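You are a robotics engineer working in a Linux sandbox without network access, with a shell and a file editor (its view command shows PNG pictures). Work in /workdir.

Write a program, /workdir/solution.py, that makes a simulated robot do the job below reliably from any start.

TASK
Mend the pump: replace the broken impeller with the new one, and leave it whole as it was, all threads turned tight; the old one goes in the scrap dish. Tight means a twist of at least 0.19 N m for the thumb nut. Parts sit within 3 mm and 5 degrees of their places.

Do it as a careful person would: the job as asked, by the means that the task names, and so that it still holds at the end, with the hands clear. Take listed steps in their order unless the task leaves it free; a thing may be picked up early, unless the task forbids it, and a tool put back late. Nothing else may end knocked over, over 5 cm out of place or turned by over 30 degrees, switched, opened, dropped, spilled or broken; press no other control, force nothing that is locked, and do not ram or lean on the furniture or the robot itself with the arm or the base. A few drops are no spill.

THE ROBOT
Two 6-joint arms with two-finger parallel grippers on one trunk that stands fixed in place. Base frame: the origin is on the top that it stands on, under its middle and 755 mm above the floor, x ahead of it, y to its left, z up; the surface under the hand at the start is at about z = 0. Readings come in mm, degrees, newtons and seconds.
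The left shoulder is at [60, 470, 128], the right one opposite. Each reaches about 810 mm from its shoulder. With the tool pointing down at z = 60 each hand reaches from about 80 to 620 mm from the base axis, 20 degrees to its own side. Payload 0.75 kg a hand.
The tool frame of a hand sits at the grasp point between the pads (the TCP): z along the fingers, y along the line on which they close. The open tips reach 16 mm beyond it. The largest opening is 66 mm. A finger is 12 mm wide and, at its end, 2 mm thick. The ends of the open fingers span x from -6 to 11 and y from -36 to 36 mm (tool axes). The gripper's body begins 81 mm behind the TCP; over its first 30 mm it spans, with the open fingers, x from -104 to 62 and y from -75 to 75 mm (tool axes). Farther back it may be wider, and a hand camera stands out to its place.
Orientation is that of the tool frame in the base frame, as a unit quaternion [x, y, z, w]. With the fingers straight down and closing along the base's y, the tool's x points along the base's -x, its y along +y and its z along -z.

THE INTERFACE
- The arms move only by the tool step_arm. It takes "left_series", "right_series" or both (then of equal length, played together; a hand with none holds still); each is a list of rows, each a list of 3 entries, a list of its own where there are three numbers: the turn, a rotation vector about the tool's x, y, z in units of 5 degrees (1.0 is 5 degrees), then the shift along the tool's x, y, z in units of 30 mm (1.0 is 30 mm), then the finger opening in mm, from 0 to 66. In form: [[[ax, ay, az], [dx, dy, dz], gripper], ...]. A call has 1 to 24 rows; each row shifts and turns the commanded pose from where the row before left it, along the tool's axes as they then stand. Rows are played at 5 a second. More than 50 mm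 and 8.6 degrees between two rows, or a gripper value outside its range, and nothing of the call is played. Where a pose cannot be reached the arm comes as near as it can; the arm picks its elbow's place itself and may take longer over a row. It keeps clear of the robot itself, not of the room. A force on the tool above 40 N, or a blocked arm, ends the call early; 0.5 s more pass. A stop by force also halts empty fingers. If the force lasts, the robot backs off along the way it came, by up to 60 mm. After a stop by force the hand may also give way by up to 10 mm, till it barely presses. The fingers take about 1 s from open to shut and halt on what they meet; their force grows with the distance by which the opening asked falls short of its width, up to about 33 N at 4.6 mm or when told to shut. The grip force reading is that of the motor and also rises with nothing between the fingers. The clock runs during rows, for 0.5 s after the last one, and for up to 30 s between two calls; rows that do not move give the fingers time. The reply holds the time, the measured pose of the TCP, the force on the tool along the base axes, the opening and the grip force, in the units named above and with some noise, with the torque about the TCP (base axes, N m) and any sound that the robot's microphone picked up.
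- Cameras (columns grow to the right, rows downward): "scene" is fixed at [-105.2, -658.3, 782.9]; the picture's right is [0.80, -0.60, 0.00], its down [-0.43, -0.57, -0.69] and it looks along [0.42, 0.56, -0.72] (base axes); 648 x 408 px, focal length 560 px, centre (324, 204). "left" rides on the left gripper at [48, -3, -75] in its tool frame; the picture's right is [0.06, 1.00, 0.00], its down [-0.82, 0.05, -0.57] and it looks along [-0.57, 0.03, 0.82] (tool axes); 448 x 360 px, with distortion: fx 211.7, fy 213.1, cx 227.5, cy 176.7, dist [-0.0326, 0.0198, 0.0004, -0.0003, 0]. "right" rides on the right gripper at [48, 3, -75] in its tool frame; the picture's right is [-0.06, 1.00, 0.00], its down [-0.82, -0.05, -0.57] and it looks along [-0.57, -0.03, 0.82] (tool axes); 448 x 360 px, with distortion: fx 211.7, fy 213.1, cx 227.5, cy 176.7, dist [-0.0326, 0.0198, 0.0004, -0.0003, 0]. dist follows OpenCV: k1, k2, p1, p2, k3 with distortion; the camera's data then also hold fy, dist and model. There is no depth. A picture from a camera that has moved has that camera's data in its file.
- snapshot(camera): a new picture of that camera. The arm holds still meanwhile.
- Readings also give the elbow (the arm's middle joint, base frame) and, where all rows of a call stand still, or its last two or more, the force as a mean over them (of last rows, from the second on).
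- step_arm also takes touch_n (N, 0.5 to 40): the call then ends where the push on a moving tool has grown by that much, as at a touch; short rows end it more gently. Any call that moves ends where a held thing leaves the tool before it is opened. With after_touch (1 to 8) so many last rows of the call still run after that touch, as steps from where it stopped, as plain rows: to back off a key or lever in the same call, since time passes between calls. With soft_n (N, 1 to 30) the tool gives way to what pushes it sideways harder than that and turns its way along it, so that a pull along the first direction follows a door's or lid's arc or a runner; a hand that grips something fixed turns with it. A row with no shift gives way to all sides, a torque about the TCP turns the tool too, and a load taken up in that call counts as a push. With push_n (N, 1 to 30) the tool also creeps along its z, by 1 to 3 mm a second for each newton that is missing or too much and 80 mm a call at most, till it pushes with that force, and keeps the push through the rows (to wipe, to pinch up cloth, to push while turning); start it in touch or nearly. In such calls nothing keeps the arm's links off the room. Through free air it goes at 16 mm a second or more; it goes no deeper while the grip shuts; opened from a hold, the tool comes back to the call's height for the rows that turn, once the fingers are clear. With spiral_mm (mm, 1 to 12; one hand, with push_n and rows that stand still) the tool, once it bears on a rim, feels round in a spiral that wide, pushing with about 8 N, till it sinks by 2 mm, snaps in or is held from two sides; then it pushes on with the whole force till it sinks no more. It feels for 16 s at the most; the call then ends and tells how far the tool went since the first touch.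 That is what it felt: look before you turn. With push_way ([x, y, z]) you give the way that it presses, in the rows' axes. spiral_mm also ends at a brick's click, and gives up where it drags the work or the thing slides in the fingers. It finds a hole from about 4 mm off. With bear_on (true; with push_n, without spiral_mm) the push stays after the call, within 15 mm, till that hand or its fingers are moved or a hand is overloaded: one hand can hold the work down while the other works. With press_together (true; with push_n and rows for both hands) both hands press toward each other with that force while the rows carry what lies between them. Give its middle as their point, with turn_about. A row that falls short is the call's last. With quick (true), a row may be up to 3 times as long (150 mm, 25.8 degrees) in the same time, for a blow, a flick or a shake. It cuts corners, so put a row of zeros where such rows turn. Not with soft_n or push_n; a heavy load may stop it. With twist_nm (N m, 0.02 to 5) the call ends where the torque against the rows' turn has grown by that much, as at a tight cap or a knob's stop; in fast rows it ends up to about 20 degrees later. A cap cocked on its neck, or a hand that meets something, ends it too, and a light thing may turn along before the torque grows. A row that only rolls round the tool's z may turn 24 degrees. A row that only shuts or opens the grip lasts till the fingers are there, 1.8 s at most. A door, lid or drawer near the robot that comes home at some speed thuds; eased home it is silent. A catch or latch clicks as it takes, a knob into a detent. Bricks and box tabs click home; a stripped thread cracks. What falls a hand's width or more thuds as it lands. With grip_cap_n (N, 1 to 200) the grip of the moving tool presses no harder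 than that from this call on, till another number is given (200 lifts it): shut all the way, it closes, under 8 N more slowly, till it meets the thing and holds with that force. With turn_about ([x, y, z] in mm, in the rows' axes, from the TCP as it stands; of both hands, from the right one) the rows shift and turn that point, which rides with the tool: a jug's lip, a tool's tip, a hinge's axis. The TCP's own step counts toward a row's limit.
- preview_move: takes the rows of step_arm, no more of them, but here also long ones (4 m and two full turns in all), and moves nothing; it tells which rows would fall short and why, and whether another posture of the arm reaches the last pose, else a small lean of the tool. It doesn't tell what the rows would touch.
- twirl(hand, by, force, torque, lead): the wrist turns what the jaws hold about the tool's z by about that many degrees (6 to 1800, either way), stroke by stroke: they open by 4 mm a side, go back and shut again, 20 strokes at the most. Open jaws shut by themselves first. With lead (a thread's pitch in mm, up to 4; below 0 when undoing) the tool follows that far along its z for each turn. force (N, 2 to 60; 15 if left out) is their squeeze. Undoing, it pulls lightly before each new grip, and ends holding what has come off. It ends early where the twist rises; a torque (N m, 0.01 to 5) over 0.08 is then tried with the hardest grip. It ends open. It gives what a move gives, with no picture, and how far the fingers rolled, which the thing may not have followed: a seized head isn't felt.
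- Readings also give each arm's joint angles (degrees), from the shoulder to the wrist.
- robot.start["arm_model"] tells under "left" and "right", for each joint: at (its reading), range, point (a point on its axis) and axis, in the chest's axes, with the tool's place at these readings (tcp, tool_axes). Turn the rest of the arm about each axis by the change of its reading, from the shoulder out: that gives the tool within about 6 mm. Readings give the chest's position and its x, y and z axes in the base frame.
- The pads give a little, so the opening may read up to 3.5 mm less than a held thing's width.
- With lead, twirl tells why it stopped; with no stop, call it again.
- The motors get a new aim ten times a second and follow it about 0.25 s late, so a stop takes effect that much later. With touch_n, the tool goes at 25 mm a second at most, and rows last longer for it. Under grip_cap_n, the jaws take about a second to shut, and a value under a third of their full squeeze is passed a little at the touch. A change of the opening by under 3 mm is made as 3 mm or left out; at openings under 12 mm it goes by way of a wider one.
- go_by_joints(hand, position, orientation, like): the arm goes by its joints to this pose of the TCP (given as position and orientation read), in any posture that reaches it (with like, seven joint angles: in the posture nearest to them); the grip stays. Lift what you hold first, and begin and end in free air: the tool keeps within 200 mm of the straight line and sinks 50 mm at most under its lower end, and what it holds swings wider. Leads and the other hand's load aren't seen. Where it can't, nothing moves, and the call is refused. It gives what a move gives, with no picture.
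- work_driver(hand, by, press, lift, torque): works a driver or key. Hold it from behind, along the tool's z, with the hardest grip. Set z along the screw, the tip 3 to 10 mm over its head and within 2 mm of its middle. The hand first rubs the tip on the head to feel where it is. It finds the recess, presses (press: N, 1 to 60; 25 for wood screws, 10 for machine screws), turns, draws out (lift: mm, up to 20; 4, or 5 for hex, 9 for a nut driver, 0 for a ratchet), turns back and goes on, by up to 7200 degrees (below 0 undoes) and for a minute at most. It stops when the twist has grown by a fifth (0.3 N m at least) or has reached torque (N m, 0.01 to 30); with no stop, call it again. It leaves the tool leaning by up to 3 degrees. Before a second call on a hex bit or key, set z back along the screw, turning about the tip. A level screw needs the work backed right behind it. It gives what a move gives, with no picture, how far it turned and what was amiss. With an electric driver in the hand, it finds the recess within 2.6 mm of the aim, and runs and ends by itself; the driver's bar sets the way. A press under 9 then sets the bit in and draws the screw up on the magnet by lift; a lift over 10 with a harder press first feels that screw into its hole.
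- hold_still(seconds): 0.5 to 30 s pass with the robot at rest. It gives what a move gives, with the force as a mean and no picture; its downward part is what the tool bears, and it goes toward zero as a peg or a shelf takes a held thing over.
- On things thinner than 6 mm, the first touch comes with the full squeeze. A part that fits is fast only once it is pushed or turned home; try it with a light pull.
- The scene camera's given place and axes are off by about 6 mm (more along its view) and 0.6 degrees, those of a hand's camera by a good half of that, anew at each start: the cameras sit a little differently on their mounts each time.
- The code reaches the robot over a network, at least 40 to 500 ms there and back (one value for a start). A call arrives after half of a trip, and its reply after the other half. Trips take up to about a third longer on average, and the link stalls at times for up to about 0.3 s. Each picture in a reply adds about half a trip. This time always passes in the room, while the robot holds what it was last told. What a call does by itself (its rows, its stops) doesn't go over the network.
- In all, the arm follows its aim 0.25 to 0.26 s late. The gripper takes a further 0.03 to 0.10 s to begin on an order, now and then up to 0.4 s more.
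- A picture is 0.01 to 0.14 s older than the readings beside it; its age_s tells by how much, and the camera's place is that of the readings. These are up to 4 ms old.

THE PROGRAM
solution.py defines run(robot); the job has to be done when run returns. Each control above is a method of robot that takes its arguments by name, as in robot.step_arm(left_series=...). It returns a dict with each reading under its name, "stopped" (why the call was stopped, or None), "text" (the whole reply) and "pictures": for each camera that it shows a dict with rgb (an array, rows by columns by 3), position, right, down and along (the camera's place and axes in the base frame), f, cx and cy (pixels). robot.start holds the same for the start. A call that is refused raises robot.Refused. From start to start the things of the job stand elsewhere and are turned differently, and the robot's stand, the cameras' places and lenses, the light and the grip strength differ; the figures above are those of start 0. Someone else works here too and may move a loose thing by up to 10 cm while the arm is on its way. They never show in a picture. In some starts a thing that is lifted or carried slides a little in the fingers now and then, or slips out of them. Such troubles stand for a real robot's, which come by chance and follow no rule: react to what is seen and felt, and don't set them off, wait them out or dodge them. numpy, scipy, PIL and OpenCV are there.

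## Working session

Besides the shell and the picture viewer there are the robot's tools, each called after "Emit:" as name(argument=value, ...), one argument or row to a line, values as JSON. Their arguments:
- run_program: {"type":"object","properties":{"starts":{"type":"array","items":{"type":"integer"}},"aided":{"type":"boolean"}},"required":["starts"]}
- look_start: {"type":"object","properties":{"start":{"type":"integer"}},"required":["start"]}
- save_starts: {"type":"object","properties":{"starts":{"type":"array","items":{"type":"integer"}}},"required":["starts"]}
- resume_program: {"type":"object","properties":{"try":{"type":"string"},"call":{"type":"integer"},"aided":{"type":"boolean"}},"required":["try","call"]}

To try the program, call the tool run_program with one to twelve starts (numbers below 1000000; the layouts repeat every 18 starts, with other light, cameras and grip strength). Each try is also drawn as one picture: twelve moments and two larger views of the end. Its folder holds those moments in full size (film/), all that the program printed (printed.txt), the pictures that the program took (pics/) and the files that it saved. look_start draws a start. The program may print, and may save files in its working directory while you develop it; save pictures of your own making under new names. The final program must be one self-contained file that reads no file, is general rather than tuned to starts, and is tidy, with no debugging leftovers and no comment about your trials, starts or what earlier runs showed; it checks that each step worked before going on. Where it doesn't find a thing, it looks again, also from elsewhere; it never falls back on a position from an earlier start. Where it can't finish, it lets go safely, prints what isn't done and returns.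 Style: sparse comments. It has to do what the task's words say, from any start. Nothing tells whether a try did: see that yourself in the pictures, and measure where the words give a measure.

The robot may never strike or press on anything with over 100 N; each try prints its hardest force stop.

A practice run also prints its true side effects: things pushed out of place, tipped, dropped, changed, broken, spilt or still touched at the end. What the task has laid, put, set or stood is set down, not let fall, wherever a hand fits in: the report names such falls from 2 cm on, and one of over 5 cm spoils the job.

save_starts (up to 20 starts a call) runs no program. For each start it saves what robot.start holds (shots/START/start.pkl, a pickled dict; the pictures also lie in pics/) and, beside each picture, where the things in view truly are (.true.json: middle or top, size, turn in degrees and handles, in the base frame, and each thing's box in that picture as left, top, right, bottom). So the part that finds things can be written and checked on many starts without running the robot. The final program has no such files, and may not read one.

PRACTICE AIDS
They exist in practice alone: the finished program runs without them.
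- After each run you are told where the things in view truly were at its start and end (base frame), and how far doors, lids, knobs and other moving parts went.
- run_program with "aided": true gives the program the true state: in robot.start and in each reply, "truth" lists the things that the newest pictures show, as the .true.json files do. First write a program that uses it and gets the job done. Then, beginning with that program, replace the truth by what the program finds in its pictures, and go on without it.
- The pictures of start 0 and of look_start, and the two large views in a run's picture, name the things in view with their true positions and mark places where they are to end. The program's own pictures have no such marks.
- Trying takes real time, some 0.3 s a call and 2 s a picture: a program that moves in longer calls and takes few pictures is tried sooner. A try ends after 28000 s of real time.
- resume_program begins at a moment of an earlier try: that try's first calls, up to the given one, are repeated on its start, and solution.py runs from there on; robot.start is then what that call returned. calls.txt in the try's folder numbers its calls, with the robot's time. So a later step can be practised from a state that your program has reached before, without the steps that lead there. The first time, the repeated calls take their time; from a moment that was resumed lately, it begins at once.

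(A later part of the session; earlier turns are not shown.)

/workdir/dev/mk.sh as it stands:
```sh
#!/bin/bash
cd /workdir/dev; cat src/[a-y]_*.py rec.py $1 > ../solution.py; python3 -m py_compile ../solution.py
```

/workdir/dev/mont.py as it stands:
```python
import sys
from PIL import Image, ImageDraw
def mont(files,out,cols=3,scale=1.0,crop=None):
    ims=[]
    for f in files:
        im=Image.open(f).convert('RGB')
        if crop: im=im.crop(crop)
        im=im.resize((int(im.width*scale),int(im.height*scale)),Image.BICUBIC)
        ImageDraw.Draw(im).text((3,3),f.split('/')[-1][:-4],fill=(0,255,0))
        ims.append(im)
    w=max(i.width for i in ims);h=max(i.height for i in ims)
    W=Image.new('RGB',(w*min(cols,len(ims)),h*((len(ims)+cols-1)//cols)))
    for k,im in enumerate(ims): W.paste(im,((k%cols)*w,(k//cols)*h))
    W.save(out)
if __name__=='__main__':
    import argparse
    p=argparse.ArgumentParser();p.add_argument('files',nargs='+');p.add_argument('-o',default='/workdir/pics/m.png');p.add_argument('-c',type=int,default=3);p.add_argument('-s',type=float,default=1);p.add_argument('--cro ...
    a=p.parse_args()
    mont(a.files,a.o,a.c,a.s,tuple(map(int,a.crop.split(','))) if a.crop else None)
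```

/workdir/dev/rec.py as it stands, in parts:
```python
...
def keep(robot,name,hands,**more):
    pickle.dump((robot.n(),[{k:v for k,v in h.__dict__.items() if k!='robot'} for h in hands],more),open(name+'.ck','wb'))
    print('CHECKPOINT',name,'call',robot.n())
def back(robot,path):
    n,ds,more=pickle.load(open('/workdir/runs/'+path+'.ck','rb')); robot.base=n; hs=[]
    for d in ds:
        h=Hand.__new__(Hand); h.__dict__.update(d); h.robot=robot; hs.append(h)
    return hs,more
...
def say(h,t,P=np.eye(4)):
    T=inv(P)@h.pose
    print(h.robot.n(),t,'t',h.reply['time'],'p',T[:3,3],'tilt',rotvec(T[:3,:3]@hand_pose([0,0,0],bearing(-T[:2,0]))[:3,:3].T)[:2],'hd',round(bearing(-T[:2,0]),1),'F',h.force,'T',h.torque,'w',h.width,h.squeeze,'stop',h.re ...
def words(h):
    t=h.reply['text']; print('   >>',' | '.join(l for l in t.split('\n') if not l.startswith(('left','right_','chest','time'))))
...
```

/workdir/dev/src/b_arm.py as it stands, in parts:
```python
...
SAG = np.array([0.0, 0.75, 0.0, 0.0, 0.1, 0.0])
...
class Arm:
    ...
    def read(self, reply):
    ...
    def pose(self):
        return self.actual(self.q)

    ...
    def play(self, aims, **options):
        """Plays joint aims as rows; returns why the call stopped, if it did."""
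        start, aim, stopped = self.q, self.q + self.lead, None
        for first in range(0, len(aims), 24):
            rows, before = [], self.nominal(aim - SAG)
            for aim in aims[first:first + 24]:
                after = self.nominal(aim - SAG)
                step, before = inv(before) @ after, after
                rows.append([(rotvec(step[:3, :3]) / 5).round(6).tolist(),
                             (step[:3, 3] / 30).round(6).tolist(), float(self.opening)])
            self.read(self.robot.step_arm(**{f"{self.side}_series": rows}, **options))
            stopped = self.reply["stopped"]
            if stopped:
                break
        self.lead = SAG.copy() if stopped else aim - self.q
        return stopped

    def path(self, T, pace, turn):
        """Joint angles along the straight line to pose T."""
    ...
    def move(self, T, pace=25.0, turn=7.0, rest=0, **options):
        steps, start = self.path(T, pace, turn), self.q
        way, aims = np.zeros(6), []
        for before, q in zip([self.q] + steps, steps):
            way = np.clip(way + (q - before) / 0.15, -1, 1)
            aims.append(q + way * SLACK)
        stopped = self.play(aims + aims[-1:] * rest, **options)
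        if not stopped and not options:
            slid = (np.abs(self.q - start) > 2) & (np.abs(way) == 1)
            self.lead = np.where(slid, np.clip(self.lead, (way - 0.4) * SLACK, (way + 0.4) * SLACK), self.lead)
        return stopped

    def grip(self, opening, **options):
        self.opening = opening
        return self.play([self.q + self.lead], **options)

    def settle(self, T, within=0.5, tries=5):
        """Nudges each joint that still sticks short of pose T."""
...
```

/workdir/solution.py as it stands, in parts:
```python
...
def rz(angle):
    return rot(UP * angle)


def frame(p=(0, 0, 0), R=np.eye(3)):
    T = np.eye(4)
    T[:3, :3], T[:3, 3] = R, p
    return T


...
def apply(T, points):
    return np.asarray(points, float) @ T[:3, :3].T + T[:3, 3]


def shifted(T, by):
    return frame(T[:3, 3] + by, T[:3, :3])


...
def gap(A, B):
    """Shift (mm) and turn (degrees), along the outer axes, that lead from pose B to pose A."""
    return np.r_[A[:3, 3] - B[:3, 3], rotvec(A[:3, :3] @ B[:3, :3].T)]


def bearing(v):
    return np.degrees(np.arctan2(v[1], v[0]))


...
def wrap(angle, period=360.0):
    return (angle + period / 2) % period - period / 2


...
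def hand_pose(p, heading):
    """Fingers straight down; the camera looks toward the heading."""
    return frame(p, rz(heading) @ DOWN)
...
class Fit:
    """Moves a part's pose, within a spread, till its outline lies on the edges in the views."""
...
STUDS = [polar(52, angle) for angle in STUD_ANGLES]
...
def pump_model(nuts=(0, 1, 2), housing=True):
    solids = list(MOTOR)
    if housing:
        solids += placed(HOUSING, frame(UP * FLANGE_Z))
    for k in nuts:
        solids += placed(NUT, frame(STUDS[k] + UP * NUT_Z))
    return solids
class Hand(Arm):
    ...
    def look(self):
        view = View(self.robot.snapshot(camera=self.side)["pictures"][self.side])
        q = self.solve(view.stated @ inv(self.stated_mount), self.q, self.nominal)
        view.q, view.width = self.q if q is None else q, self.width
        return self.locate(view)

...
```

View /workdir/pics/m.png

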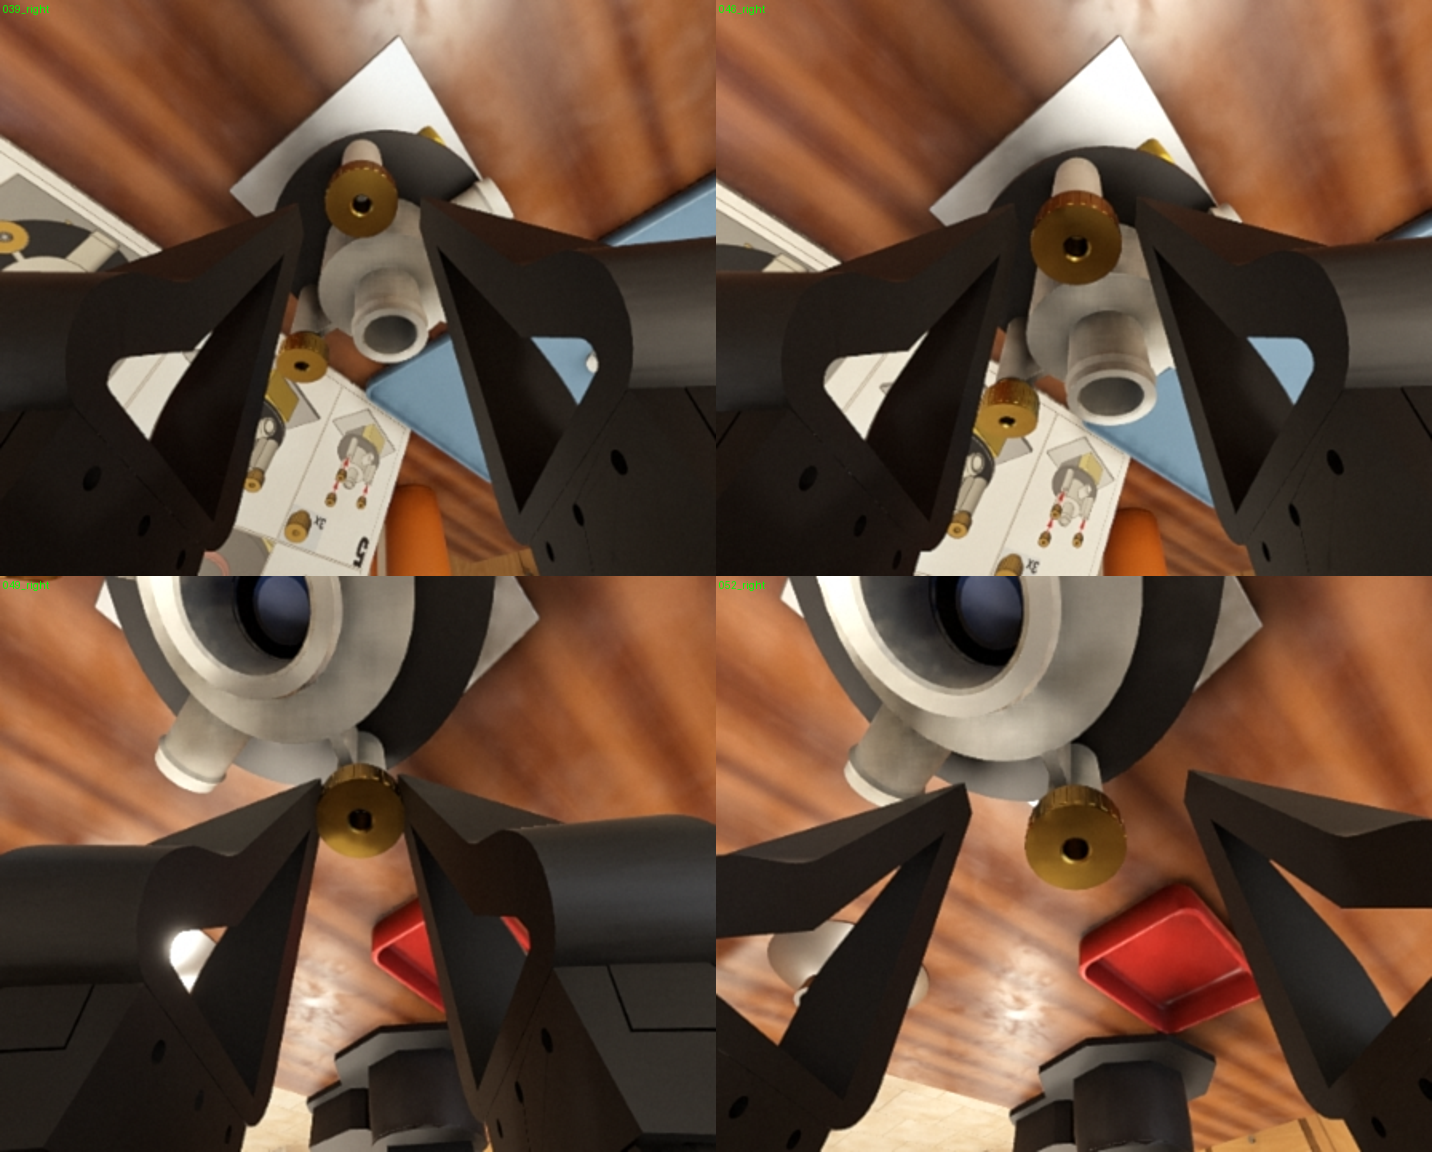

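```bash
cd /workdir/dev; cat >> src/b_arm.py <<'E'

    def roll(self, angle, step=23.5, **options):
        """Turns the last joint alone, to this reading."""
        by = angle - self.q[5] - self.lead[5]
        n = int(np.clip(np.ceil(abs(by) / step), 1, 24))
        rows = [[[0, 0, float(by / n / 5)], [0, 0, 0], float(self.opening)]] * n
        aim = np.r_[(self.q + self.lead)[:5], angle]
        self.read(self.robot.step_arm(**{f"{self.side}_series": rows}, **options))
        self.lead = SAG.copy() if self.reply["stopped"] else aim - self.q
        return self.reply["stopped"]
E
cat > exp3.py <<'E'
def nuts(h):
    r=h.robot.snapshot(camera='right')
    print('    ',[(t['name'][:6],t['centre'],t['yaw'],t['tilt']) for t in r['truth'] if t['name'] in('thumb nut','drain pump motor')])
def main(robot):
    (h,),m=back(robot,'006_start7/nut'); P=m['P']
    for k in range(8):
        h.roll(165); say(h,'back',P)
        h.grip(0 if k==0 else 21); say(h,'shut',P)
        if k==0:
            for a in (160,155,150,145,135):
                h.roll(a,step=2); say(h,'turn',P); print(h.q[5])
        h.roll(-165); say(h,'turn',P); words(h); nuts(h)
        h.grip(34); say(h,'open',P)
E
./mk.sh exp3.py
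```

```text
(no output)
```

Emit:
resume_program(
  try="006_start7",
  call=37,
  aided=true,
)

```text
start 7: the program ran to its end; ended at 141 s after 45 calls; force stops 0; side effects: none; picture: runs/007_start7/film.png
truly, at the start (base frame, mm): drain pump motor middle [360.0, -110.0, 52.0], turned -94.0 degrees; new impeller middle [291.0, 144.0, 16.0], turned -151.0 degrees; pump housing middle [358.0, -110.0, 90.0], turned -94.0 degrees; thumb nut middle [412.0, -114.0, 104.0], turned -94.0 degrees; thumb nut middle [342.0, -61.0, 104.0], turned -94.0 degrees; thumb nut middle [335.0, -155.0, 104.0], turned -94.0 degrees; pump scrap top [249.0, -330.0, 4.0], turned -99.0 degrees; scrap dish middle [249.0, -330.0, 15.0], turned -99.0 degrees; large fountain tier middle [60.0, -140.0, 16.0], turned -81.0 degrees; drain pump leaflet middle [595.0, -100.0, 133.0], turned -90.0 degrees
truly, at the end (base frame, mm): drain pump motor middle [361.0, -110.0, 52.0], turned -94.0 degrees; new impeller middle [291.0, 144.0, 16.0], turned -151.0 degrees; pump housing middle [359.0, -110.0, 90.0], turned -94.0 degrees; shaft cap middle [361.0, -110.0, 83.0], turned -94.0 degrees; thumb nut middle [413.0, -113.0, 104.0], turned -94.0 degrees; thumb nut middle [342.0, -61.0, 104.0], turned -94.0 degrees; thumb nut middle [336.0, -155.0, 110.0], turned -71.0 degrees; broken impeller middle [361.0, -110.0, 66.0], turned -94.0 degrees; pump scrap top [249.0, -330.0, 4.0], turned -99.0 degrees; scrap dish middle [249.0, -330.0, 15.0], turned -99.0 degrees; drain pump leaflet middle [595.0, -100.0, 133.0], turned -90.0 degrees; large fountain tier middle [60.0, -140.0, 16.0], turned -81.0 degrees; pump spares tray middle [325.0, 150.0, 8.0], turned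 -90.0 degrees; sparkling water jug middle [635.0, -460.0, 65.0], turned 0.0 degrees
humb ', [342.0, -61.0, 104.0], -94.0, 0), ('thumb ', [336.0, -155.0, 110.0], -37.0, 0)]
77 open t 131.5 p [-20.03 -45.85 115.56] tilt [-0.16  0.22] hd -143.3 F [-5.9 -6.6 -0.9] T [-0.07 -0.03 -0.04] w 33.8 0.1 stop None
78 back t 135.1 p [-20.63 -44.99 114.55] tilt [0.04 0.27] hd -112.6 F [-2.  -2.2 -0.9] T [ 0.14 -0.02 -0.02] w 33.8 0.0 stop None
79 shut t 136.0 p [-20.1  -45.26 114.53] tilt [-0.1  0.3] hd -113.1 F [-0.9 -1.6  1. ] T [-0.06 -0.04  0.02] w 22.3 5.5 stop None
80 turn t 139.6 p [-19.74 -45.84 114.36] tilt [-0.12  0.23] hd -144.1 F [3.8 3.3 2.3] T [-0.26  0.26 -0.01] w 22.3 5.3 stop None
   >> right joints allow a turn about the tool's z of: [340.0, -10.0]
     [('drain ', [361.0, -110.0, 52.0], -94.0, 0), ('thumb ', [413.0, -113.0, 104.0], -94.0, 0), ('thumb ', [342.0, -61.0, 104.0], -94.0, 0), ('thumb ', [336.0, -155.0, 110.0], -72.0, 0)]
82 open t 140.6 p [-19.86 -45.65 114.35] tilt [-0.06  0.26] hd -143.3 F [-2.5 -0.6  0. ] T [-0.01 -0.09 -0.01] w 34.4 0.0 stop None
....................................................................................................................................................................................................................................................................................................................................................................................................................................................................................................................................................................................................................................................................................................................................................................................................................................................................................................................................................................................................................................................................................................................................................................................................................................................................................................................................................................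........................................................................................................................................................................................
```

```bash
cd /workdir; cat runs/007_start7/printed.txt | grep -v '>>' | cut -c1-230| head -70;cd dev; python3 mont.py $(ls ../runs/007_start7/pics/*right.png | tail -8) -c 4 -s 1.5 --crop 120,60,340,260
```

```text
38 back t 64.3 p [-21.3  -45.22 116.8 ] tilt [0.1  0.18] hd -112.5 F [-10.  -10.1  -3.3] T [ 0.19 -0.22 -0.02] w 36.0 0.1 stop None
39 shut t 65.5 p [-21.37 -45.44 116.85] tilt [-0.09  0.3 ] hd -113.1 F [-10.1 -10.2  -0.2] T [ 0.42 -0.23 -0.01] w 22.0 33.5 stop None
40 turn t 66.6 p [-21.38 -45.34 116.88] tilt [0.04 0.23] hd -109.2 F [-6.5 -4.8  1.8] T [ 0.09 -0.26 -0.24] w 22.0 33.0 stop None
161.08741293679958
41 turn t 67.8 p [-21.38 -45.36 116.84] tilt [-0.04  0.34] hd -104.1 F [-2.6 -2.2  2.8] T [ 0.03 -0.16 -0.19] w 22.0 33.2 stop None
155.90790149816237
42 turn t 68.9 p [-21.49 -45.27 116.82] tilt [-0.06  0.37] hd -98.7 F [-6.4 -5.5  0.4] T [ 0.14 -0.33 -0.13] w 22.0 32.7 stop None
150.5016974092397
43 turn t 70.1 p [-21.59 -45.27 116.84] tilt [0.01 0.33] hd -93.6 F [-10.7  -9.6   1. ] T [ 0.12 -0.32 -0.1 ] w 22.0 33.0 stop None
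145.42261020988406
44 turn t 71.7 p [-21.79 -45.29 116.82] tilt [-0.06  0.37] hd -84.1 F [1.2 1.1 7.4] T [-0.09  0.1  -0.08] w 22.0 32.7 stop None
135.94542486111789
45 turn t 75.0 p [-20.72 -45.92 117.17] tilt [-0.04  0.26] hd -143.6 F [-3.3 -3.3  3. ] T [-0.23 -0.09  0.  ] w 22.0 32.5 stop None
     [('drain ', [360.0, -110.0, 52.0], -94.0, 0), ('thumb ', [412.0, -114.0, 104.0], -94.0, 0), ('thumb ', [342.0, -61.0, 104.0], -94.0, 0), ('thumb ', [335.0, -155.0, 105.0], -126.0, 0)]
47 open t 76.1 p [-20.53 -45.72 117.16] tilt [0.05 0.3 ] hd -143.5 F [-2.5 -3.7  1.9] T [-0.3   0.22  0.02] w 34.1 0.0 stop None
48 back t 79.6 p [-20.27 -45.35 117.01] tilt [-0.    0.11] hd -112.3 F [ 0.  -0.1  3.4] T [-0.23  0.23  0.05] w 34.1 0.0 stop None
49 shut t 81.1 p [-21.07 -44.39 117.1 ] tilt [0.14 0.18] hd -113.1 F [-0.5 -0.2  2.9] T [ 0.04  0.18 -0.03] w 23.6 12.6 stop None
50 turn t 84.7 p [-17.61 -44.84 116.84] tilt [ 0.3  -0.23] hd -144.4 F [-2.1 -4.9  0.6] T [-0.04  0.16 -0.04] w 22.6 10.0 stop None
     [('drain ', [361.0, -110.0, 52.0], -94.0, 0), ('thumb ', [413.0, -113.0, 104.0], -94.0, 0), ('thumb ', [342.0, -61.0, 104.0], -94.0, 0), ('thumb ', [336.0, -155.0, 106.0], -173.0, 0)]
52 open t 85.7 p [-18.65 -44.6  116.73] tilt [ 0.38 -0.19] hd -143.7 F [0.7 0.  2.2] T [-0.03 -0.16  0.  ] w 33.5 0.1 stop None
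53 back t 89.4 p [-19.95 -44.62 116.43] tilt [0.18 0.09] hd -112.9 F [-0.4 -0.4  2.4] T [-0.13 -0.03  0.05] w 33.5 0.0 stop None
54 shut t 90.3 p [-19.61 -45.   116.31] tilt [0.03 0.11] hd -113.0 F [2.2 2.1 5.3] T [-0.05  0.31  0.07] w 23.6 10.0 stop None
55 turn t 93.9 p [-18.38 -45.29 115.71] tilt [ 0.15 -0.16] hd -144.3 F [-1.7 -3.2  0. ] T [-0.15  0.21 -0.06] w 22.6 6.8 stop None
     [('drain ', [361.0, -110.0, 52.0], -94.0, 0), ('thumb ', [413.0, -113.0, 104.0], -94.0, 0), ('thumb ', [342.0, -61.0, 104.0], -94.0, 0), ('thumb ', [336.0, -155.0, 107.0], 143.0, 0)]
57 open t 95.0 p [-19.29 -45.19 115.72] tilt [0.14 0.09] hd -143.6 F [-1.2 -1.9  0.5] T [ 0.18 -0.29 -0.06] w 33.8 0.1 stop None
58 back t 98.5 p [-20.62 -45.05 115.51] tilt [0.01 0.11] hd -112.4 F [-5.1 -5.2 -2.5] T [ 0.2  -0.29  0.05] w 33.8 0.1 stop None
59 shut t 99.5 p [-19.87 -45.53 115.61] tilt [0.03 0.12] hd -113.0 F [-1.7 -4.1 -0.1] T [ 0.06 -0.13  0.02] w 23.6 12.6 stop None
60 turn t 103.0 p [-19.5  -46.12 115.8 ] tilt [-0.09  0.12] hd -144.2 F [5.  3.5 7. ] T [-0.28  0.16  0.02] w 22.6 9.6 stop None
     [('drain ', [361.0, -110.0, 52.0], -94.0, 0), ('thumb ', [413.0, -113.0, 104.0], -94.0, 0), ('thumb ', [342.0, -61.0, 104.0], -94.0, 0), ('thumb ', [336.0, -155.0, 107.0], 98.0, 0)]
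62 open t 104.1 p [-19.61 -46.01 115.7 ] tilt [-0.11  0.12] hd -143.6 F [2.3 1.3 2.3] T [-0.26  0.11  0.01] w 33.5 0.1 stop None
63 back t 107.7 p [-20.31 -45.14 115.71] tilt [0.01 0.11] hd -112.3 F [ 0.  -1.8  1.4] T [-0.1   0.15  0.  ] w 33.5 0.0 stop None
64 shut t 108.6 p [-19.78 -45.32 115.61] tilt [0.03 0.12] hd -113.1 F [3.5 4.2 5.3] T [-0.31  0.18  0.04] w 23.6 9.8 stop None
65 turn t 112.2 p [-19.6  -46.1  115.91] tilt [-0.19  0.08] hd -144.0 F [-3.4 -4.3  0.9] T [-0.15 -0.02  0.03] w 22.6 6.9 stop None
     [('drain ', [361.0, -110.0, 52.0], -94.0, 0), ('thumb ', [413.0, -113.0, 104.0], -94.0, 0), ('thumb ', [342.0, -61.0, 104.0], -94.0, 0), ('thumb ', [336.0, -155.0, 108.0], 53.0, 0)]
67 open t 113.2 p [-19.71 -46.04 115.86] tilt [-0.16  0.22] hd -143.4 F [ 0.3 -1.6  1.1] T [-0.25  0.1   0.08] w 33.8 0.1 stop None
68 back t 116.8 p [-20.49 -45.28 115.54] tilt [-0.15  0.29] hd -112.0 F [-4.6 -4.2 -1.5] T [ 0.2  -0.27  0.01] w 33.8 0.0 stop None
69 shut t 117.7 p [-19.96 -45.56 115.44] tilt [-0.12  0.3 ] hd -112.9 F [-1.  -0.5  0.9] T [-0.08 -0.11  0.11] w 23.6 12.8 stop None
70 turn t 121.3 p [-18.94 -45.75 115.44] tilt [-0.04  0.01] hd -144.2 F [-3.6 -3.9  0.7] T [-0.17 -0.04  0.  ] w 22.6 9.2 stop None
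     [('drain ', [361.0, -110.0, 52.0], -94.0, 0), ('thumb ', [413.0, -113.0, 104.0], -94.0, 0), ('thumb ', [342.0, -61.0, 104.0], -94.0, 0), ('thumb ', [336.0, -155.0, 109.0], 7.0, 0)]
72 open t 122.4 p [-20.03 -44.9  115.33] tilt [0.05 0.05] hd -143.6 F [-0.1  0.   0.6] T [-0.05 -0.09 -0.02] w 33.5 0.1 stop None
73 back t 125.9 p [-20.45 -44.74 115.21] tilt [0.02 0.12] hd -112.5 F [-3.4 -3.2 -1.4] T [ 0.09 -0.2   0.04] w 33.5 0.1 stop None
74 shut t 126.9 p [-19.91 -45.12 115.21] tilt [0.03 0.11] hd -113.0 F [-0.8 -1.4 -0.1] T [-0.08 -0.08  0.04] w 23.2 10.5 stop None
75 turn t 130.4 p [-20.01 -46.06 115.53] tilt [-0.27  0.3 ] hd -144.2 F [-2.8 -5.1  0.4] T [-0.2   0.1   0.02] w 22.6 7.8 stop None
     [('drain ', [361.0, -110.0, 52.0], -94.0, 0), ('thumb ', [413.0, -113.0, 104.0], -94.0, 0), ('thumb ', [342.0, -61.0, 104.0], -94.0, 0), ('thumb ', [336.0, -155.0, 110.0], -37.0, 0)]
77 open t 131.5 p [-20.03 -45.85 115.56] tilt [-0.16  0.22] hd -143.3 F [-5.9 -6.6 -0.9] T [-0.07 -0.03 -0.04] w 33.8 0.1 stop None
78 back t 135.1 p [-20.63 -44.99 114.55] tilt [0.04 0.27] hd -112.6 F [-2.  -2.2 -0.9] T [ 0.14 -0.02 -0.02] w 33.8 0.0 stop None
79 shut t 136.0 p [-20.1  -45.26 114.53] tilt [-0.1  0.3] hd -113.1 F [-0.9 -1.6  1. ] T [-0.06 -0.04  0.02] w 22.3 5.5 stop None
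80 turn t 139.6 p [-19.74 -45.84 114.36] tilt [-0.12  0.23] hd -144.1 F [3.8 3.3 2.3] T [-0.26  0.26 -0.01] w 22.3 5.3 stop None
     [('drain ', [361.0, -110.0, 52.0], -94.0, 0), ('thumb ', [413.0, -113.0, 104.0], -94.0, 0), ('thumb ', [342.0, -61.0, 104.0], -94.0, 0), ('thumb ', [336.0, -155.0, 110.0], -72.0, 0)]
82 open t 140.6 p [-19.86 -45.65 114.35] tilt [-0.06  0.26] hd -143.3 F [-2.5 -0.6  0. ] T [-0.01 -0.09 -0.01] w 34.4 0.0 stop None
......................................................................................................................................................................................................................................
```

View /workdir/pics/m.png

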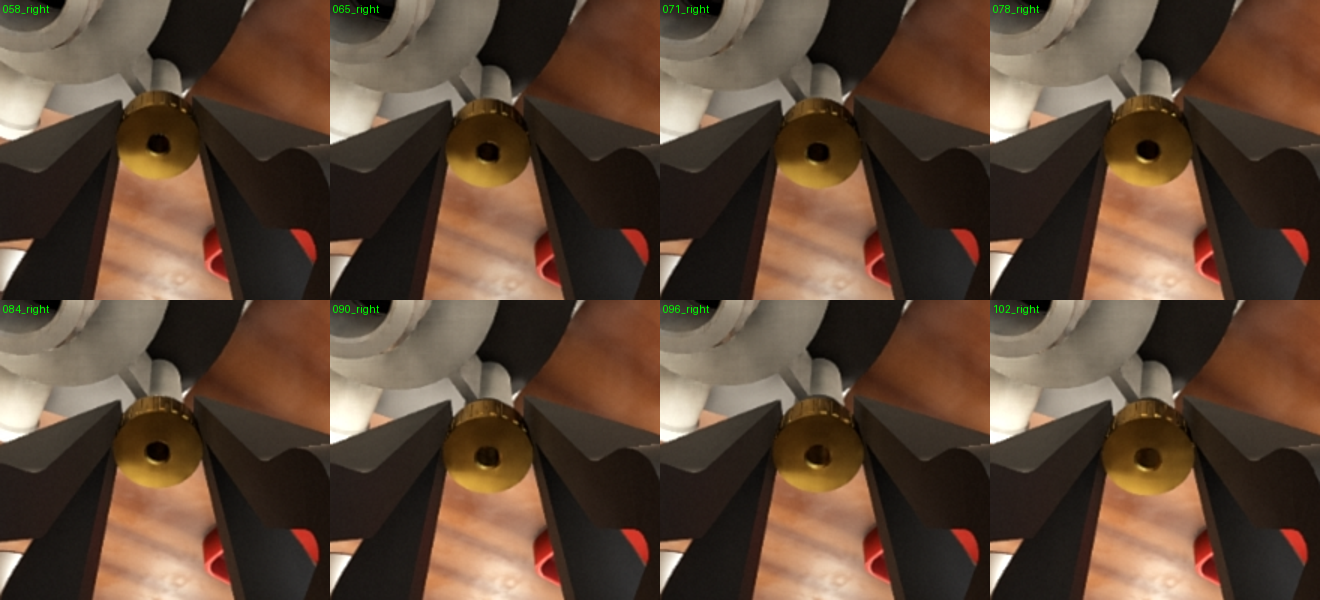

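```bash
cd /workdir/dev; python3 - <<'E'
s=open('src/b_arm.py').read()
i=s.index('        stopped = self.play(aims + aims[-1:] * rest');j=s.index('    def grip')
s=s[:i]+'        return self.play(aims + aims[-1:] * rest, **options)\n\n'+s[j:]
s=s.replace("steps, start = self.path(T, pace, turn), self.q","steps = self.path(T, pace, turn)")
s=s.replace("        start, aim, stopped = self.q, self.q + self.lead, None","        aim, stopped = self.q + self.lead, None")
open('src/b_arm.py','w').write(s)
E
cat > common.py <<'E'
def things(h,names=None):
    r=h.robot.snapshot(camera=h.side)
    print('    ',[(t['name'],t['centre'],t['yaw'],t['tilt']) for t in r['truth'] if 'centre' in t and any(n in t['name'] for n in names or ['nut','motor','housing','cap','impeller'])])
def refit(h,P,model):
    v=h.look(); f=Fit([v],model,P,[5,5,1,.3,.3,3]); print('   fit',round(f.count),f.score.round(2),gap(f.pose@frame([0,0,100]),P@frame([0,0,100]))); return f.pose
def lower(h,p,hd,P=np.eye(4)):
    h.move(hand_pose(p+[0,0,25],hd),rest=1)
    for dz in (8,4,0,-3,-6):
        h.move(hand_pose(p+[0,0,dz],hd),pace=4,rest=1); say(h,f'lower {p[2]+dz}',P)
    h.play([h.q]); say(h,'relieved',P)
E
cat > exp4.py <<'E'
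def main(robot):
    (h,),m=back(robot,'006_start7/cal'); P=m['P']
    left=[0,1,2]
    for k,spot in ((2,(400,-260)),(1,(445,-260)),(0,(420,-310))):
        n=apply(P,STUDS[k]); sw=bearing(n[:2]-h.shoulder[:2]); hd=bearing(-STUDS[k])+bearing(P[:2,0]); hd=sw+np.clip(wrap(hd-sw),-150,150)
        h.opening=36
        h.move(hand_pose(n+[0,0,150],hd),rest=1); P=refit(h,P,pump_model(left)); n=apply(P,STUDS[k])
        T=hand_pose(n+[0,0,118],hd); h.move(T,pace=5,rest=1); print(h.settle(T)); say(h,'settled',P)
        for s in range(7):
            h.roll(170); hd=h.heading
            if s: T=hand_pose(apply(P,STUDS[k]+[0,0,118+.9*s]),hd); print(h.settle(T,1.0,2))
            h.grip(0 if s==0 else 19); h.roll(-170); say(h,'turned',P)
            if s in(0,5,6): things(h,['nut'])
            if s<6: h.grip(34)
        T=h.pose
        for dz in (2,4,8):
            h.move(shifted(T,[0,0,dz]),pace=2,rest=1); say(h,'lift',P)
        things(h)
        h.move(shifted(T,[0,0,40]),pace=10); left.remove(k)
        h.move(hand_pose([*spot,160],30)); h.look()
        lower(h,np.array([*spot,22.]),30); h.grip(40); say(h,'let go'); h.look()
        h.move(hand_pose([*spot,60],30),pace=10,rest=1); things(h)
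        h.move(hand_pose([*spot,160],30))
    keep(robot,'nutsoff',[h],P=P)
    c=P[:3,3]; hd=bearing(P[:2,0]); h.opening=50
    h.move(hand_pose(c+[0,0,170],hd),rest=1); P=refit(h,P,pump_model([])); c=P[:3,3]
    T=hand_pose(c+[0,0,122],hd); h.move(T,pace=5,rest=1); print(h.settle(T)); h.look()
    h.grip(0); say(h,'shut',P); h.look()
    for dz in (3,6,10,20,35,50,70):
        h.move(shifted(T,[0,0,dz]),pace=4,rest=1); say(h,'lift',P)
        if dz>=10: things(h)
    robot.snapshot(camera='scene')
    spot=(420,-420)
    h.move(hand_pose([*spot,190],hd)); h.look()
    lower(h,np.array([*spot,66.]),hd); h.look(); h.grip(50); say(h,'let go')
    h.move(hand_pose([*spot,130],hd),pace=10,rest=1); things(h); h.opening=66
    h.move(hand_pose([*spot,170],hd))
    keep(robot,'open',[h],P=P)
    sw=bearing(c[:2]-h.shoulder[:2])
    for d,hd in (((0,0,170),0),((0,0,135),0),((0,0,135),90),((0,0,135),-90),((0,0,135),170),((-50,0,135),0),((-50,0,135),170),((0,50,135),90)):
        h.move(hand_pose(c+rz(sw)@d,sw+hd),rest=1); h.look()
    keep(robot,'seen',[h],P=P)
E
cat > mk.sh <<'E'
#!/bin/bash
cd /workdir/dev; cat src/[a-y]_*.py rec.py common.py $1 > ../solution.py; python3 -m py_compile ../solution.py
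E
./mk.sh exp4.py
```

```text
(no output)
```

Emit:
resume_program(
  try="006_start7",
  call=27,
  aided=true,
)

```text
start 7: the program crashed; ended at 240 s after 115 calls; force stops 0; side effects: pump nut2 is still touched; picture: runs/008_start7/film.png
truly, at the start (base frame, mm): drain pump motor middle [360.0, -110.0, 52.0], turned -94.0 degrees; new impeller middle [291.0, 144.0, 16.0], turned -151.0 degrees; pump housing middle [358.0, -110.0, 90.0], turned -94.0 degrees; thumb nut middle [412.0, -114.0, 104.0], turned -94.0 degrees; thumb nut middle [342.0, -61.0, 104.0], turned -94.0 degrees; thumb nut middle [335.0, -155.0, 104.0], turned -94.0 degrees; pump scrap top [249.0, -330.0, 4.0], turned -99.0 degrees; scrap dish middle [249.0, -330.0, 15.0], turned -99.0 degrees; large fountain tier middle [60.0, -140.0, 16.0], turned -81.0 degrees; drain pump leaflet middle [595.0, -100.0, 133.0], turned -90.0 degrees
truly, at the end (base frame, mm): drain pump motor middle [357.0, -110.0, 52.0], turned -95.0 degrees; new impeller middle [291.0, 144.0, 16.0], turned -151.0 degrees; pump housing middle [355.0, -110.0, 90.0], turned -95.0 degrees; thumb nut middle [409.0, -115.0, 104.0], turned -95.0 degrees; thumb nut middle [341.0, -61.0, 149.0], turned 110.0 degrees; thumb nut middle [380.0, -251.0, 8.0], turned -81.0 degrees; pump scrap top [249.0, -330.0, 4.0], turned -99.0 degrees; drain pump leaflet middle [595.0, -100.0, 133.0], turned -90.0 degrees; pump spares tray middle [325.0, 150.0, 8.0], turned -90.0 degrees; scrap dish middle [249.0, -330.0, 15.0], turned -99.0 degrees; large fountain tier middle [60.0, -140.0, 16.0], turned -81.0 degrees; juice jug middle [635.0, 260.0, 65.0], turned 0.0 degrees
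...............................................................................................................................................................................................................................................................................................................................................................................................................................................................................................................................................................................................................................................................................................................................................................................................................................................................................................................................................................................................................................................................................................................................................................................................................................................................................................................................................................................................
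Traceback (most recent call last):
  File "solution.py", line 579, in run
    try: main(robot)
         ~~~~^^^^^^^
  File "solution.py", line 611, in main
    h.move(hand_pose([*spot,160],30)); h.look()
    ~~~~~~^^^^^^^^^^^^^^^^^^^^^^^^^^^
  File "solution.py", line 209, in move
    return self.play(aims + aims[-1:] * rest, **options)
           ~~~~~~~~~^^^^^^^^^^^^^^^^^^^^^^^^^^^^^^^^^^^^
  File "solution.py", line 182, in play
    self.read(self.robot.step_arm(**{f"{self.side}_series": rows}, **options))
              ~~~~~~~~~~~~~~~~~~~^^^^^^^^^^^^^^^^^^^^^^^^^^^^^^^^^^^^^^^^^^^^
  File "solution.py", line 557, in g
    r=f(**kw); s.log.append((name,kw,dict(r))); return r
Refused: row 1 steps farther than a row can; nothing moved
```

```bash
cd /workdir; cat runs/008_start7/printed.txt | grep -v '>>' | cut -c1-330| head -70;cd dev; python3 mont.py $(ls ../runs/008_start7/pics/*right.png | tail -12) -c 4 -s 0.9
```

```text
   fit 275 0.9 [ 0.23 -0.12  0.05  0.13 -0.    0.01]
[ 0.17  0.27 -0.66  0.11 -0.1   0.14]
31 settled t 57.3 p [-22.14 -47.14 118.66] tilt [-0.25  0.08] hd 64.8 F [-8.9 -7.7 -3.9] T [ 0.19 -0.29 -0.02] w 36.0 0.0 stop None
34 turned t 64.0 p [-21.17 -45.53 120.42] tilt [-0.05 -0.01] hd -139.0 F [-5.8 -3.2 -0.5] T [-0.21 -0.01  0.03] w 22.0 33.4 stop None
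     [('thumb nut', [412.0, -114.0, 104.0], -94.0, 0), ('thumb nut', [342.0, -61.0, 104.0], -94.0, 0), ('thumb nut', [335.0, -155.0, 105.0], -119.0, 0)]
[-0.65  1.64 -0.55  0.05  0.05  0.09]
41 turned t 75.5 p [-22.94 -46.99 119.23] tilt [-0.16  0.56] hd -139.3 F [-8.3 -7.   2.7] T [ 0.29 -0.15 -0.11] w 23.9 19.4 stop None
[-0.65 -0.85 -0.06  0.1   0.1   0.35]
47 turned t 86.7 p [-21.84 -45.87 120.7 ] tilt [-0.18  0.05] hd -139.2 F [-5.5 -7.2  2.9] T [ 0.31 -0.12 -0.08] w 22.6 15.9 stop None
[-0.05 -0.45 -0.01 -0.2   0.2   0.49]
52 turned t 97.3 p [-22.8  -47.53 121.44] tilt [ 0.61 -0.11] hd -139.3 F [ 2.7  3.5 -0.3] T [ 0.31 -0.01 -0.11] w 23.9 19.8 stop None
[-0.46  0.45 -0.43  0.12  0.26  0.52]
57 turned t 107.6 p [-22.14 -46.8  122.32] tilt [-0.28  0.  ] hd -139.3 F [-4.2 -3.1  4.6] T [ 0.38 -0.21 -0.11] w 22.6 16.6 stop None
[-0.87  0.9   0.06 -0.08  0.26  0.6 ]
62 turned t 118.1 p [-22.4  -47.22 123.1 ] tilt [ 0.58 -0.01] hd -139.6 F [7.8 9.2 0.5] T [ 0.14  0.18 -0.08] w 23.9 19.2 stop None
     [('thumb nut', [412.0, -115.0, 104.0], -95.0, 0), ('thumb nut', [342.0, -62.0, 104.0], -95.0, 0), ('thumb nut', [334.0, -156.0, 110.0], 131.0, 0)]
[ 0.42  0.69  0.37  0.05 -0.04  0.52]
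69 turned t 129.1 p [-23.41 -49.04 123.65] tilt [-0.08  0.34] hd -139.4 F [ 8.9  9.7 -0.7] T [ 0.17 -0.18 -0.03] w 22.3 16.9 stop None
     [('thumb nut', [412.0, -118.0, 104.0], -96.0, 0), ('thumb nut', [343.0, -63.0, 104.0], -96.0, 0), ('thumb nut', [334.0, -157.0, 110.0], 105.0, 1)]
71 lift t 130.2 p [-22.9  -48.88 126.26] tilt [-0.18  0.29] hd -139.6 F [-1.3 -0.1 -7.8] T [ 0.25 -0.08  0.  ] w 22.3 16.7 stop None
72 lift t 131.2 p [-22.77 -49.07 128.98] tilt [0.16 0.06] hd -139.7 F [ 6.7  9.1 -3. ] T [ 0.14 -0.23 -0.02] w 22.3 17.2 stop None
73 lift t 132.3 p [-22.78 -48.75 130.75] tilt [0.02 0.12] hd -139.7 F [-4.9 -5.6 -6.2] T [ 0.21 -0.21 -0.02] w 22.3 17.0 stop None
     [('drain pump motor', [360.0, -112.0, 52.0], -96.0, 0), ('new impeller', [291.0, 144.0, 16.0], -151.0, 0), ('pump housing', [358.0, -112.0, 90.0], -96.0, 0), ('shaft cap', [360.0, -112.0, 83.0], -96.0, 0), ('thumb nut', [412.0, -118.0, 104.0], -96.0, 0), ('thumb nut', [343.0, -63.0, 104.0], -96.0, 0), ('thumb nut', [335.0, 
80 lower 30.0 t 143.7 p [ 399.55 -260.17   28.  ] tilt [0.05 0.18] hd 29.8 F [2.  1.4 5.6] T [-0.2   0.27  0.03] w 22.3 16.8 stop None
81 lower 26.0 t 144.6 p [ 400.3  -259.92   25.11] tilt [0.1  0.08] hd 29.8 F [1.7 1.  5.3] T [-0.16  0.31 -0.06] w 22.3 17.0 stop None
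82 lower 22.0 t 145.6 p [ 399.84 -260.46   21.73] tilt [ 0.14 -0.02] hd 29.9 F [ 3.8  3.2 11.9] T [-0.18  0.29  0.05] w 22.3 17.6 stop None
83 lower 19.0 t 146.5 p [ 400.83 -259.75   21.89] tilt [ 0.31 -0.22] hd 29.8 F [-5.  -4.   9.4] T [-0.16  0.4   0.06] w 22.3 16.8 stop None
84 lower 16.0 t 147.7 p [ 401.1  -259.78   21.61] tilt [ 0.55 -0.62] hd 29.8 F [ 4.8  1.9 19.5] T [-0.25  0.23  0.11] w 22.6 17.4 stop None
85 relieved t 148.5 p [ 400.99 -259.56   21.11] tilt [ 0.57 -0.62] hd 29.6 F [ 2.7  2.3 -2.2] T [ 0.15 -0.15 -0.01] w 22.3 17.4 stop None
86 let go t 149.6 p [ 400.99 -259.67   21.21] tilt [ 0.57 -0.62] hd 29.5 F [ 3.   1.7 -3.2] T [ 0.12 -0.12 -0.05] w 40.3 0.2 stop None
     [('drain pump motor', [360.0, -112.0, 52.0], -96.0, 0), ('new impeller', [291.0, 144.0, 16.0], -151.0, 0), ('pump housing', [358.0, -112.0, 90.0], -96.0, 0), ('thumb nut', [412.0, -118.0, 104.0], -96.0, 0), ('thumb nut', [343.0, -63.0, 104.0], -96.0, 0), ('thumb nut', [380.0, -251.0, 8.0], -81.0, 0)]
   fit 269 0.92 [ 0.07 -2.52 -0.08 -0.61 -0.19 -1.55]
[-1.82 -2.8  -2.54 -0.27  0.4   0.22]
98 settled t 164.2 p [-19.98  49.17 120.55] tilt [ 0.77 -0.11] hd -63.7 F [-1.4 -2.4 -6. ] T [ 0.16  0.   -0.05] w 36.3 0.1 stop None
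101 turned t 170.1 p [-20.14  51.36 122.51] tilt [ 1.69 -0.21] hd -131.4 F [13.2 16.8  1.1] T [-0.19  0.3   0.01] w 22.0 33.1 stop None
     [('thumb nut', [411.0, -117.0, 104.0], -97.0, 0), ('thumb nut', [343.0, -61.0, 105.0], -116.0, 0), ('thumb nut', [380.0, -251.0, 8.0], -81.0, 0)]
[-1.71 -0.01  0.39  0.16  0.34  0.18]
108 turned t 181.7 p [-21.47  49.68 121.4 ] tilt [ 0.68 -0.23] hd -131.0 F [ 3.7  6.3 -0.3] T [ 0.31 -0.06 -0.04] w 23.9 19.5 stop None
[-1.83 -1.09 -1.74 -0.24  0.36  0.22]
114 turned t 192.7 p [-22.11  49.42 123.6 ] tilt [0.97 0.19] hd -131.2 F [-4.  -4.5 -1.5] T [ 0.28 -0.05 -0.09] w 22.3 15.7 stop None
[-1.63  0.88  2.59  0.09  0.02  0.36]
120 turned t 204.1 p [-27.47  47.4  119.  ] tilt [0.01 0.85] hd -131.1 F [ 7.1 11.   2.8] T [-0.21  0.18 -0.01] w 23.9 19.1 stop None
[-0.23 -0.41  0.88 -0.22  0.26  0.  ]
124 turned t 214.0 p [-25.48  49.5  121.33] tilt [1.09 0.5 ] hd -131.4 F [ 7.1 12.7 -0.6] T [-0.28  0.28 -0.02] w 22.3 16.5 stop None
[ 0.86 -0.63 -0.31 -0.3   0.2   0.  ]
128 turned t 223.7 p [-25.33  49.22 123.38] tilt [1.05 0.35] hd -131.4 F [5.6 9.1 1.7] T [-0.13  0.41 -0.01] w 24.2 19.1 stop None
     [('thumb nut', [409.0, -115.0, 104.0], -95.0, 0), ('thumb nut', [340.0, -62.0, 110.0], 134.0, 0), ('thumb nut', [380.0, -251.0, 8.0], -81.0, 0)]
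[-1.15 -0.05 -0.35  0.02  0.12  0.54]
135 turned t 234.8 p [-25.05  49.38 124.5 ] tilt [0.74 0.19] hd -131.1 F [ 0.8  2.7 -0.6] T [-0.08  0.    0.04] w 22.3 16.3 stop None
     [('thumb nut', [409.0, -115.0, 104.0], -95.0, 0), ('thumb nut', [340.0, -62.0, 110.0], 110.0, 1), ('thumb nut', [380.0, -251.0, 8.0], -81.0, 0)]
137 lift t 235.8 p [-22.71  50.49 131.85] tilt [ 1.06 -0.17] hd -131.6 F [ -7.9 -10.2  -6.4] T [ 0.31 -0.12  0.01] w 22.3 16.0 stop None
138 lift t 237.2 p [-23.65  49.71 127.37] tilt [ 0.86 -0.01] hd -131.5 F [6.4 6.  1.3] T [-0.22  0.06 -0.02] w 22.3 15.5 stop None
139 lift t 238.5 p [-22.77  50.34 136.58] tilt [ 0.85 -0.02] hd -131.5 F [-2.9 -3.9 -6.8] T [ 0.31 -0.14  0.01] w 22.3 15.7 stop None
     [('drain pump motor', [357.0, -110.0, 52.0], -95.0, 0), ('new impeller', [291.0, 144.0, 16.0], -151.0, 0), ('pump housing', [355.0, -110.0, 90.0], -95.0, 0), ('thumb nut', [409.0, -115.0, 104.0], -95.0, 0), ('thumb nut', [342.0, -61.0, 122.0], 110.0, 1), ('thumb nut', [380.0, -251.0, 8.0], -81.0, 0)]
..........................................................................................................................................................................................................................................................................................................................................
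Traceback (most recent call last):
  File "solution.py", line 579, in run
    try: main(robot)
         ~~~~^^^^^^^
  File "solution.py", line 611, in main
    h.move(hand_pose([*spot,160],30)); h.look()
    ~~~~~~^^^^^^^^^^^^^^^^^^^^^^^^^^^
  File "solution.py", line 209, in move
    return self.play(aims + aims[-1:] * rest, **options)
           ~~~~~~~~~^^^^^^^^^^^^^^^^^^^^^^^^^^^^^^^^^^^^
  File "solution.py", line 182, in play
```

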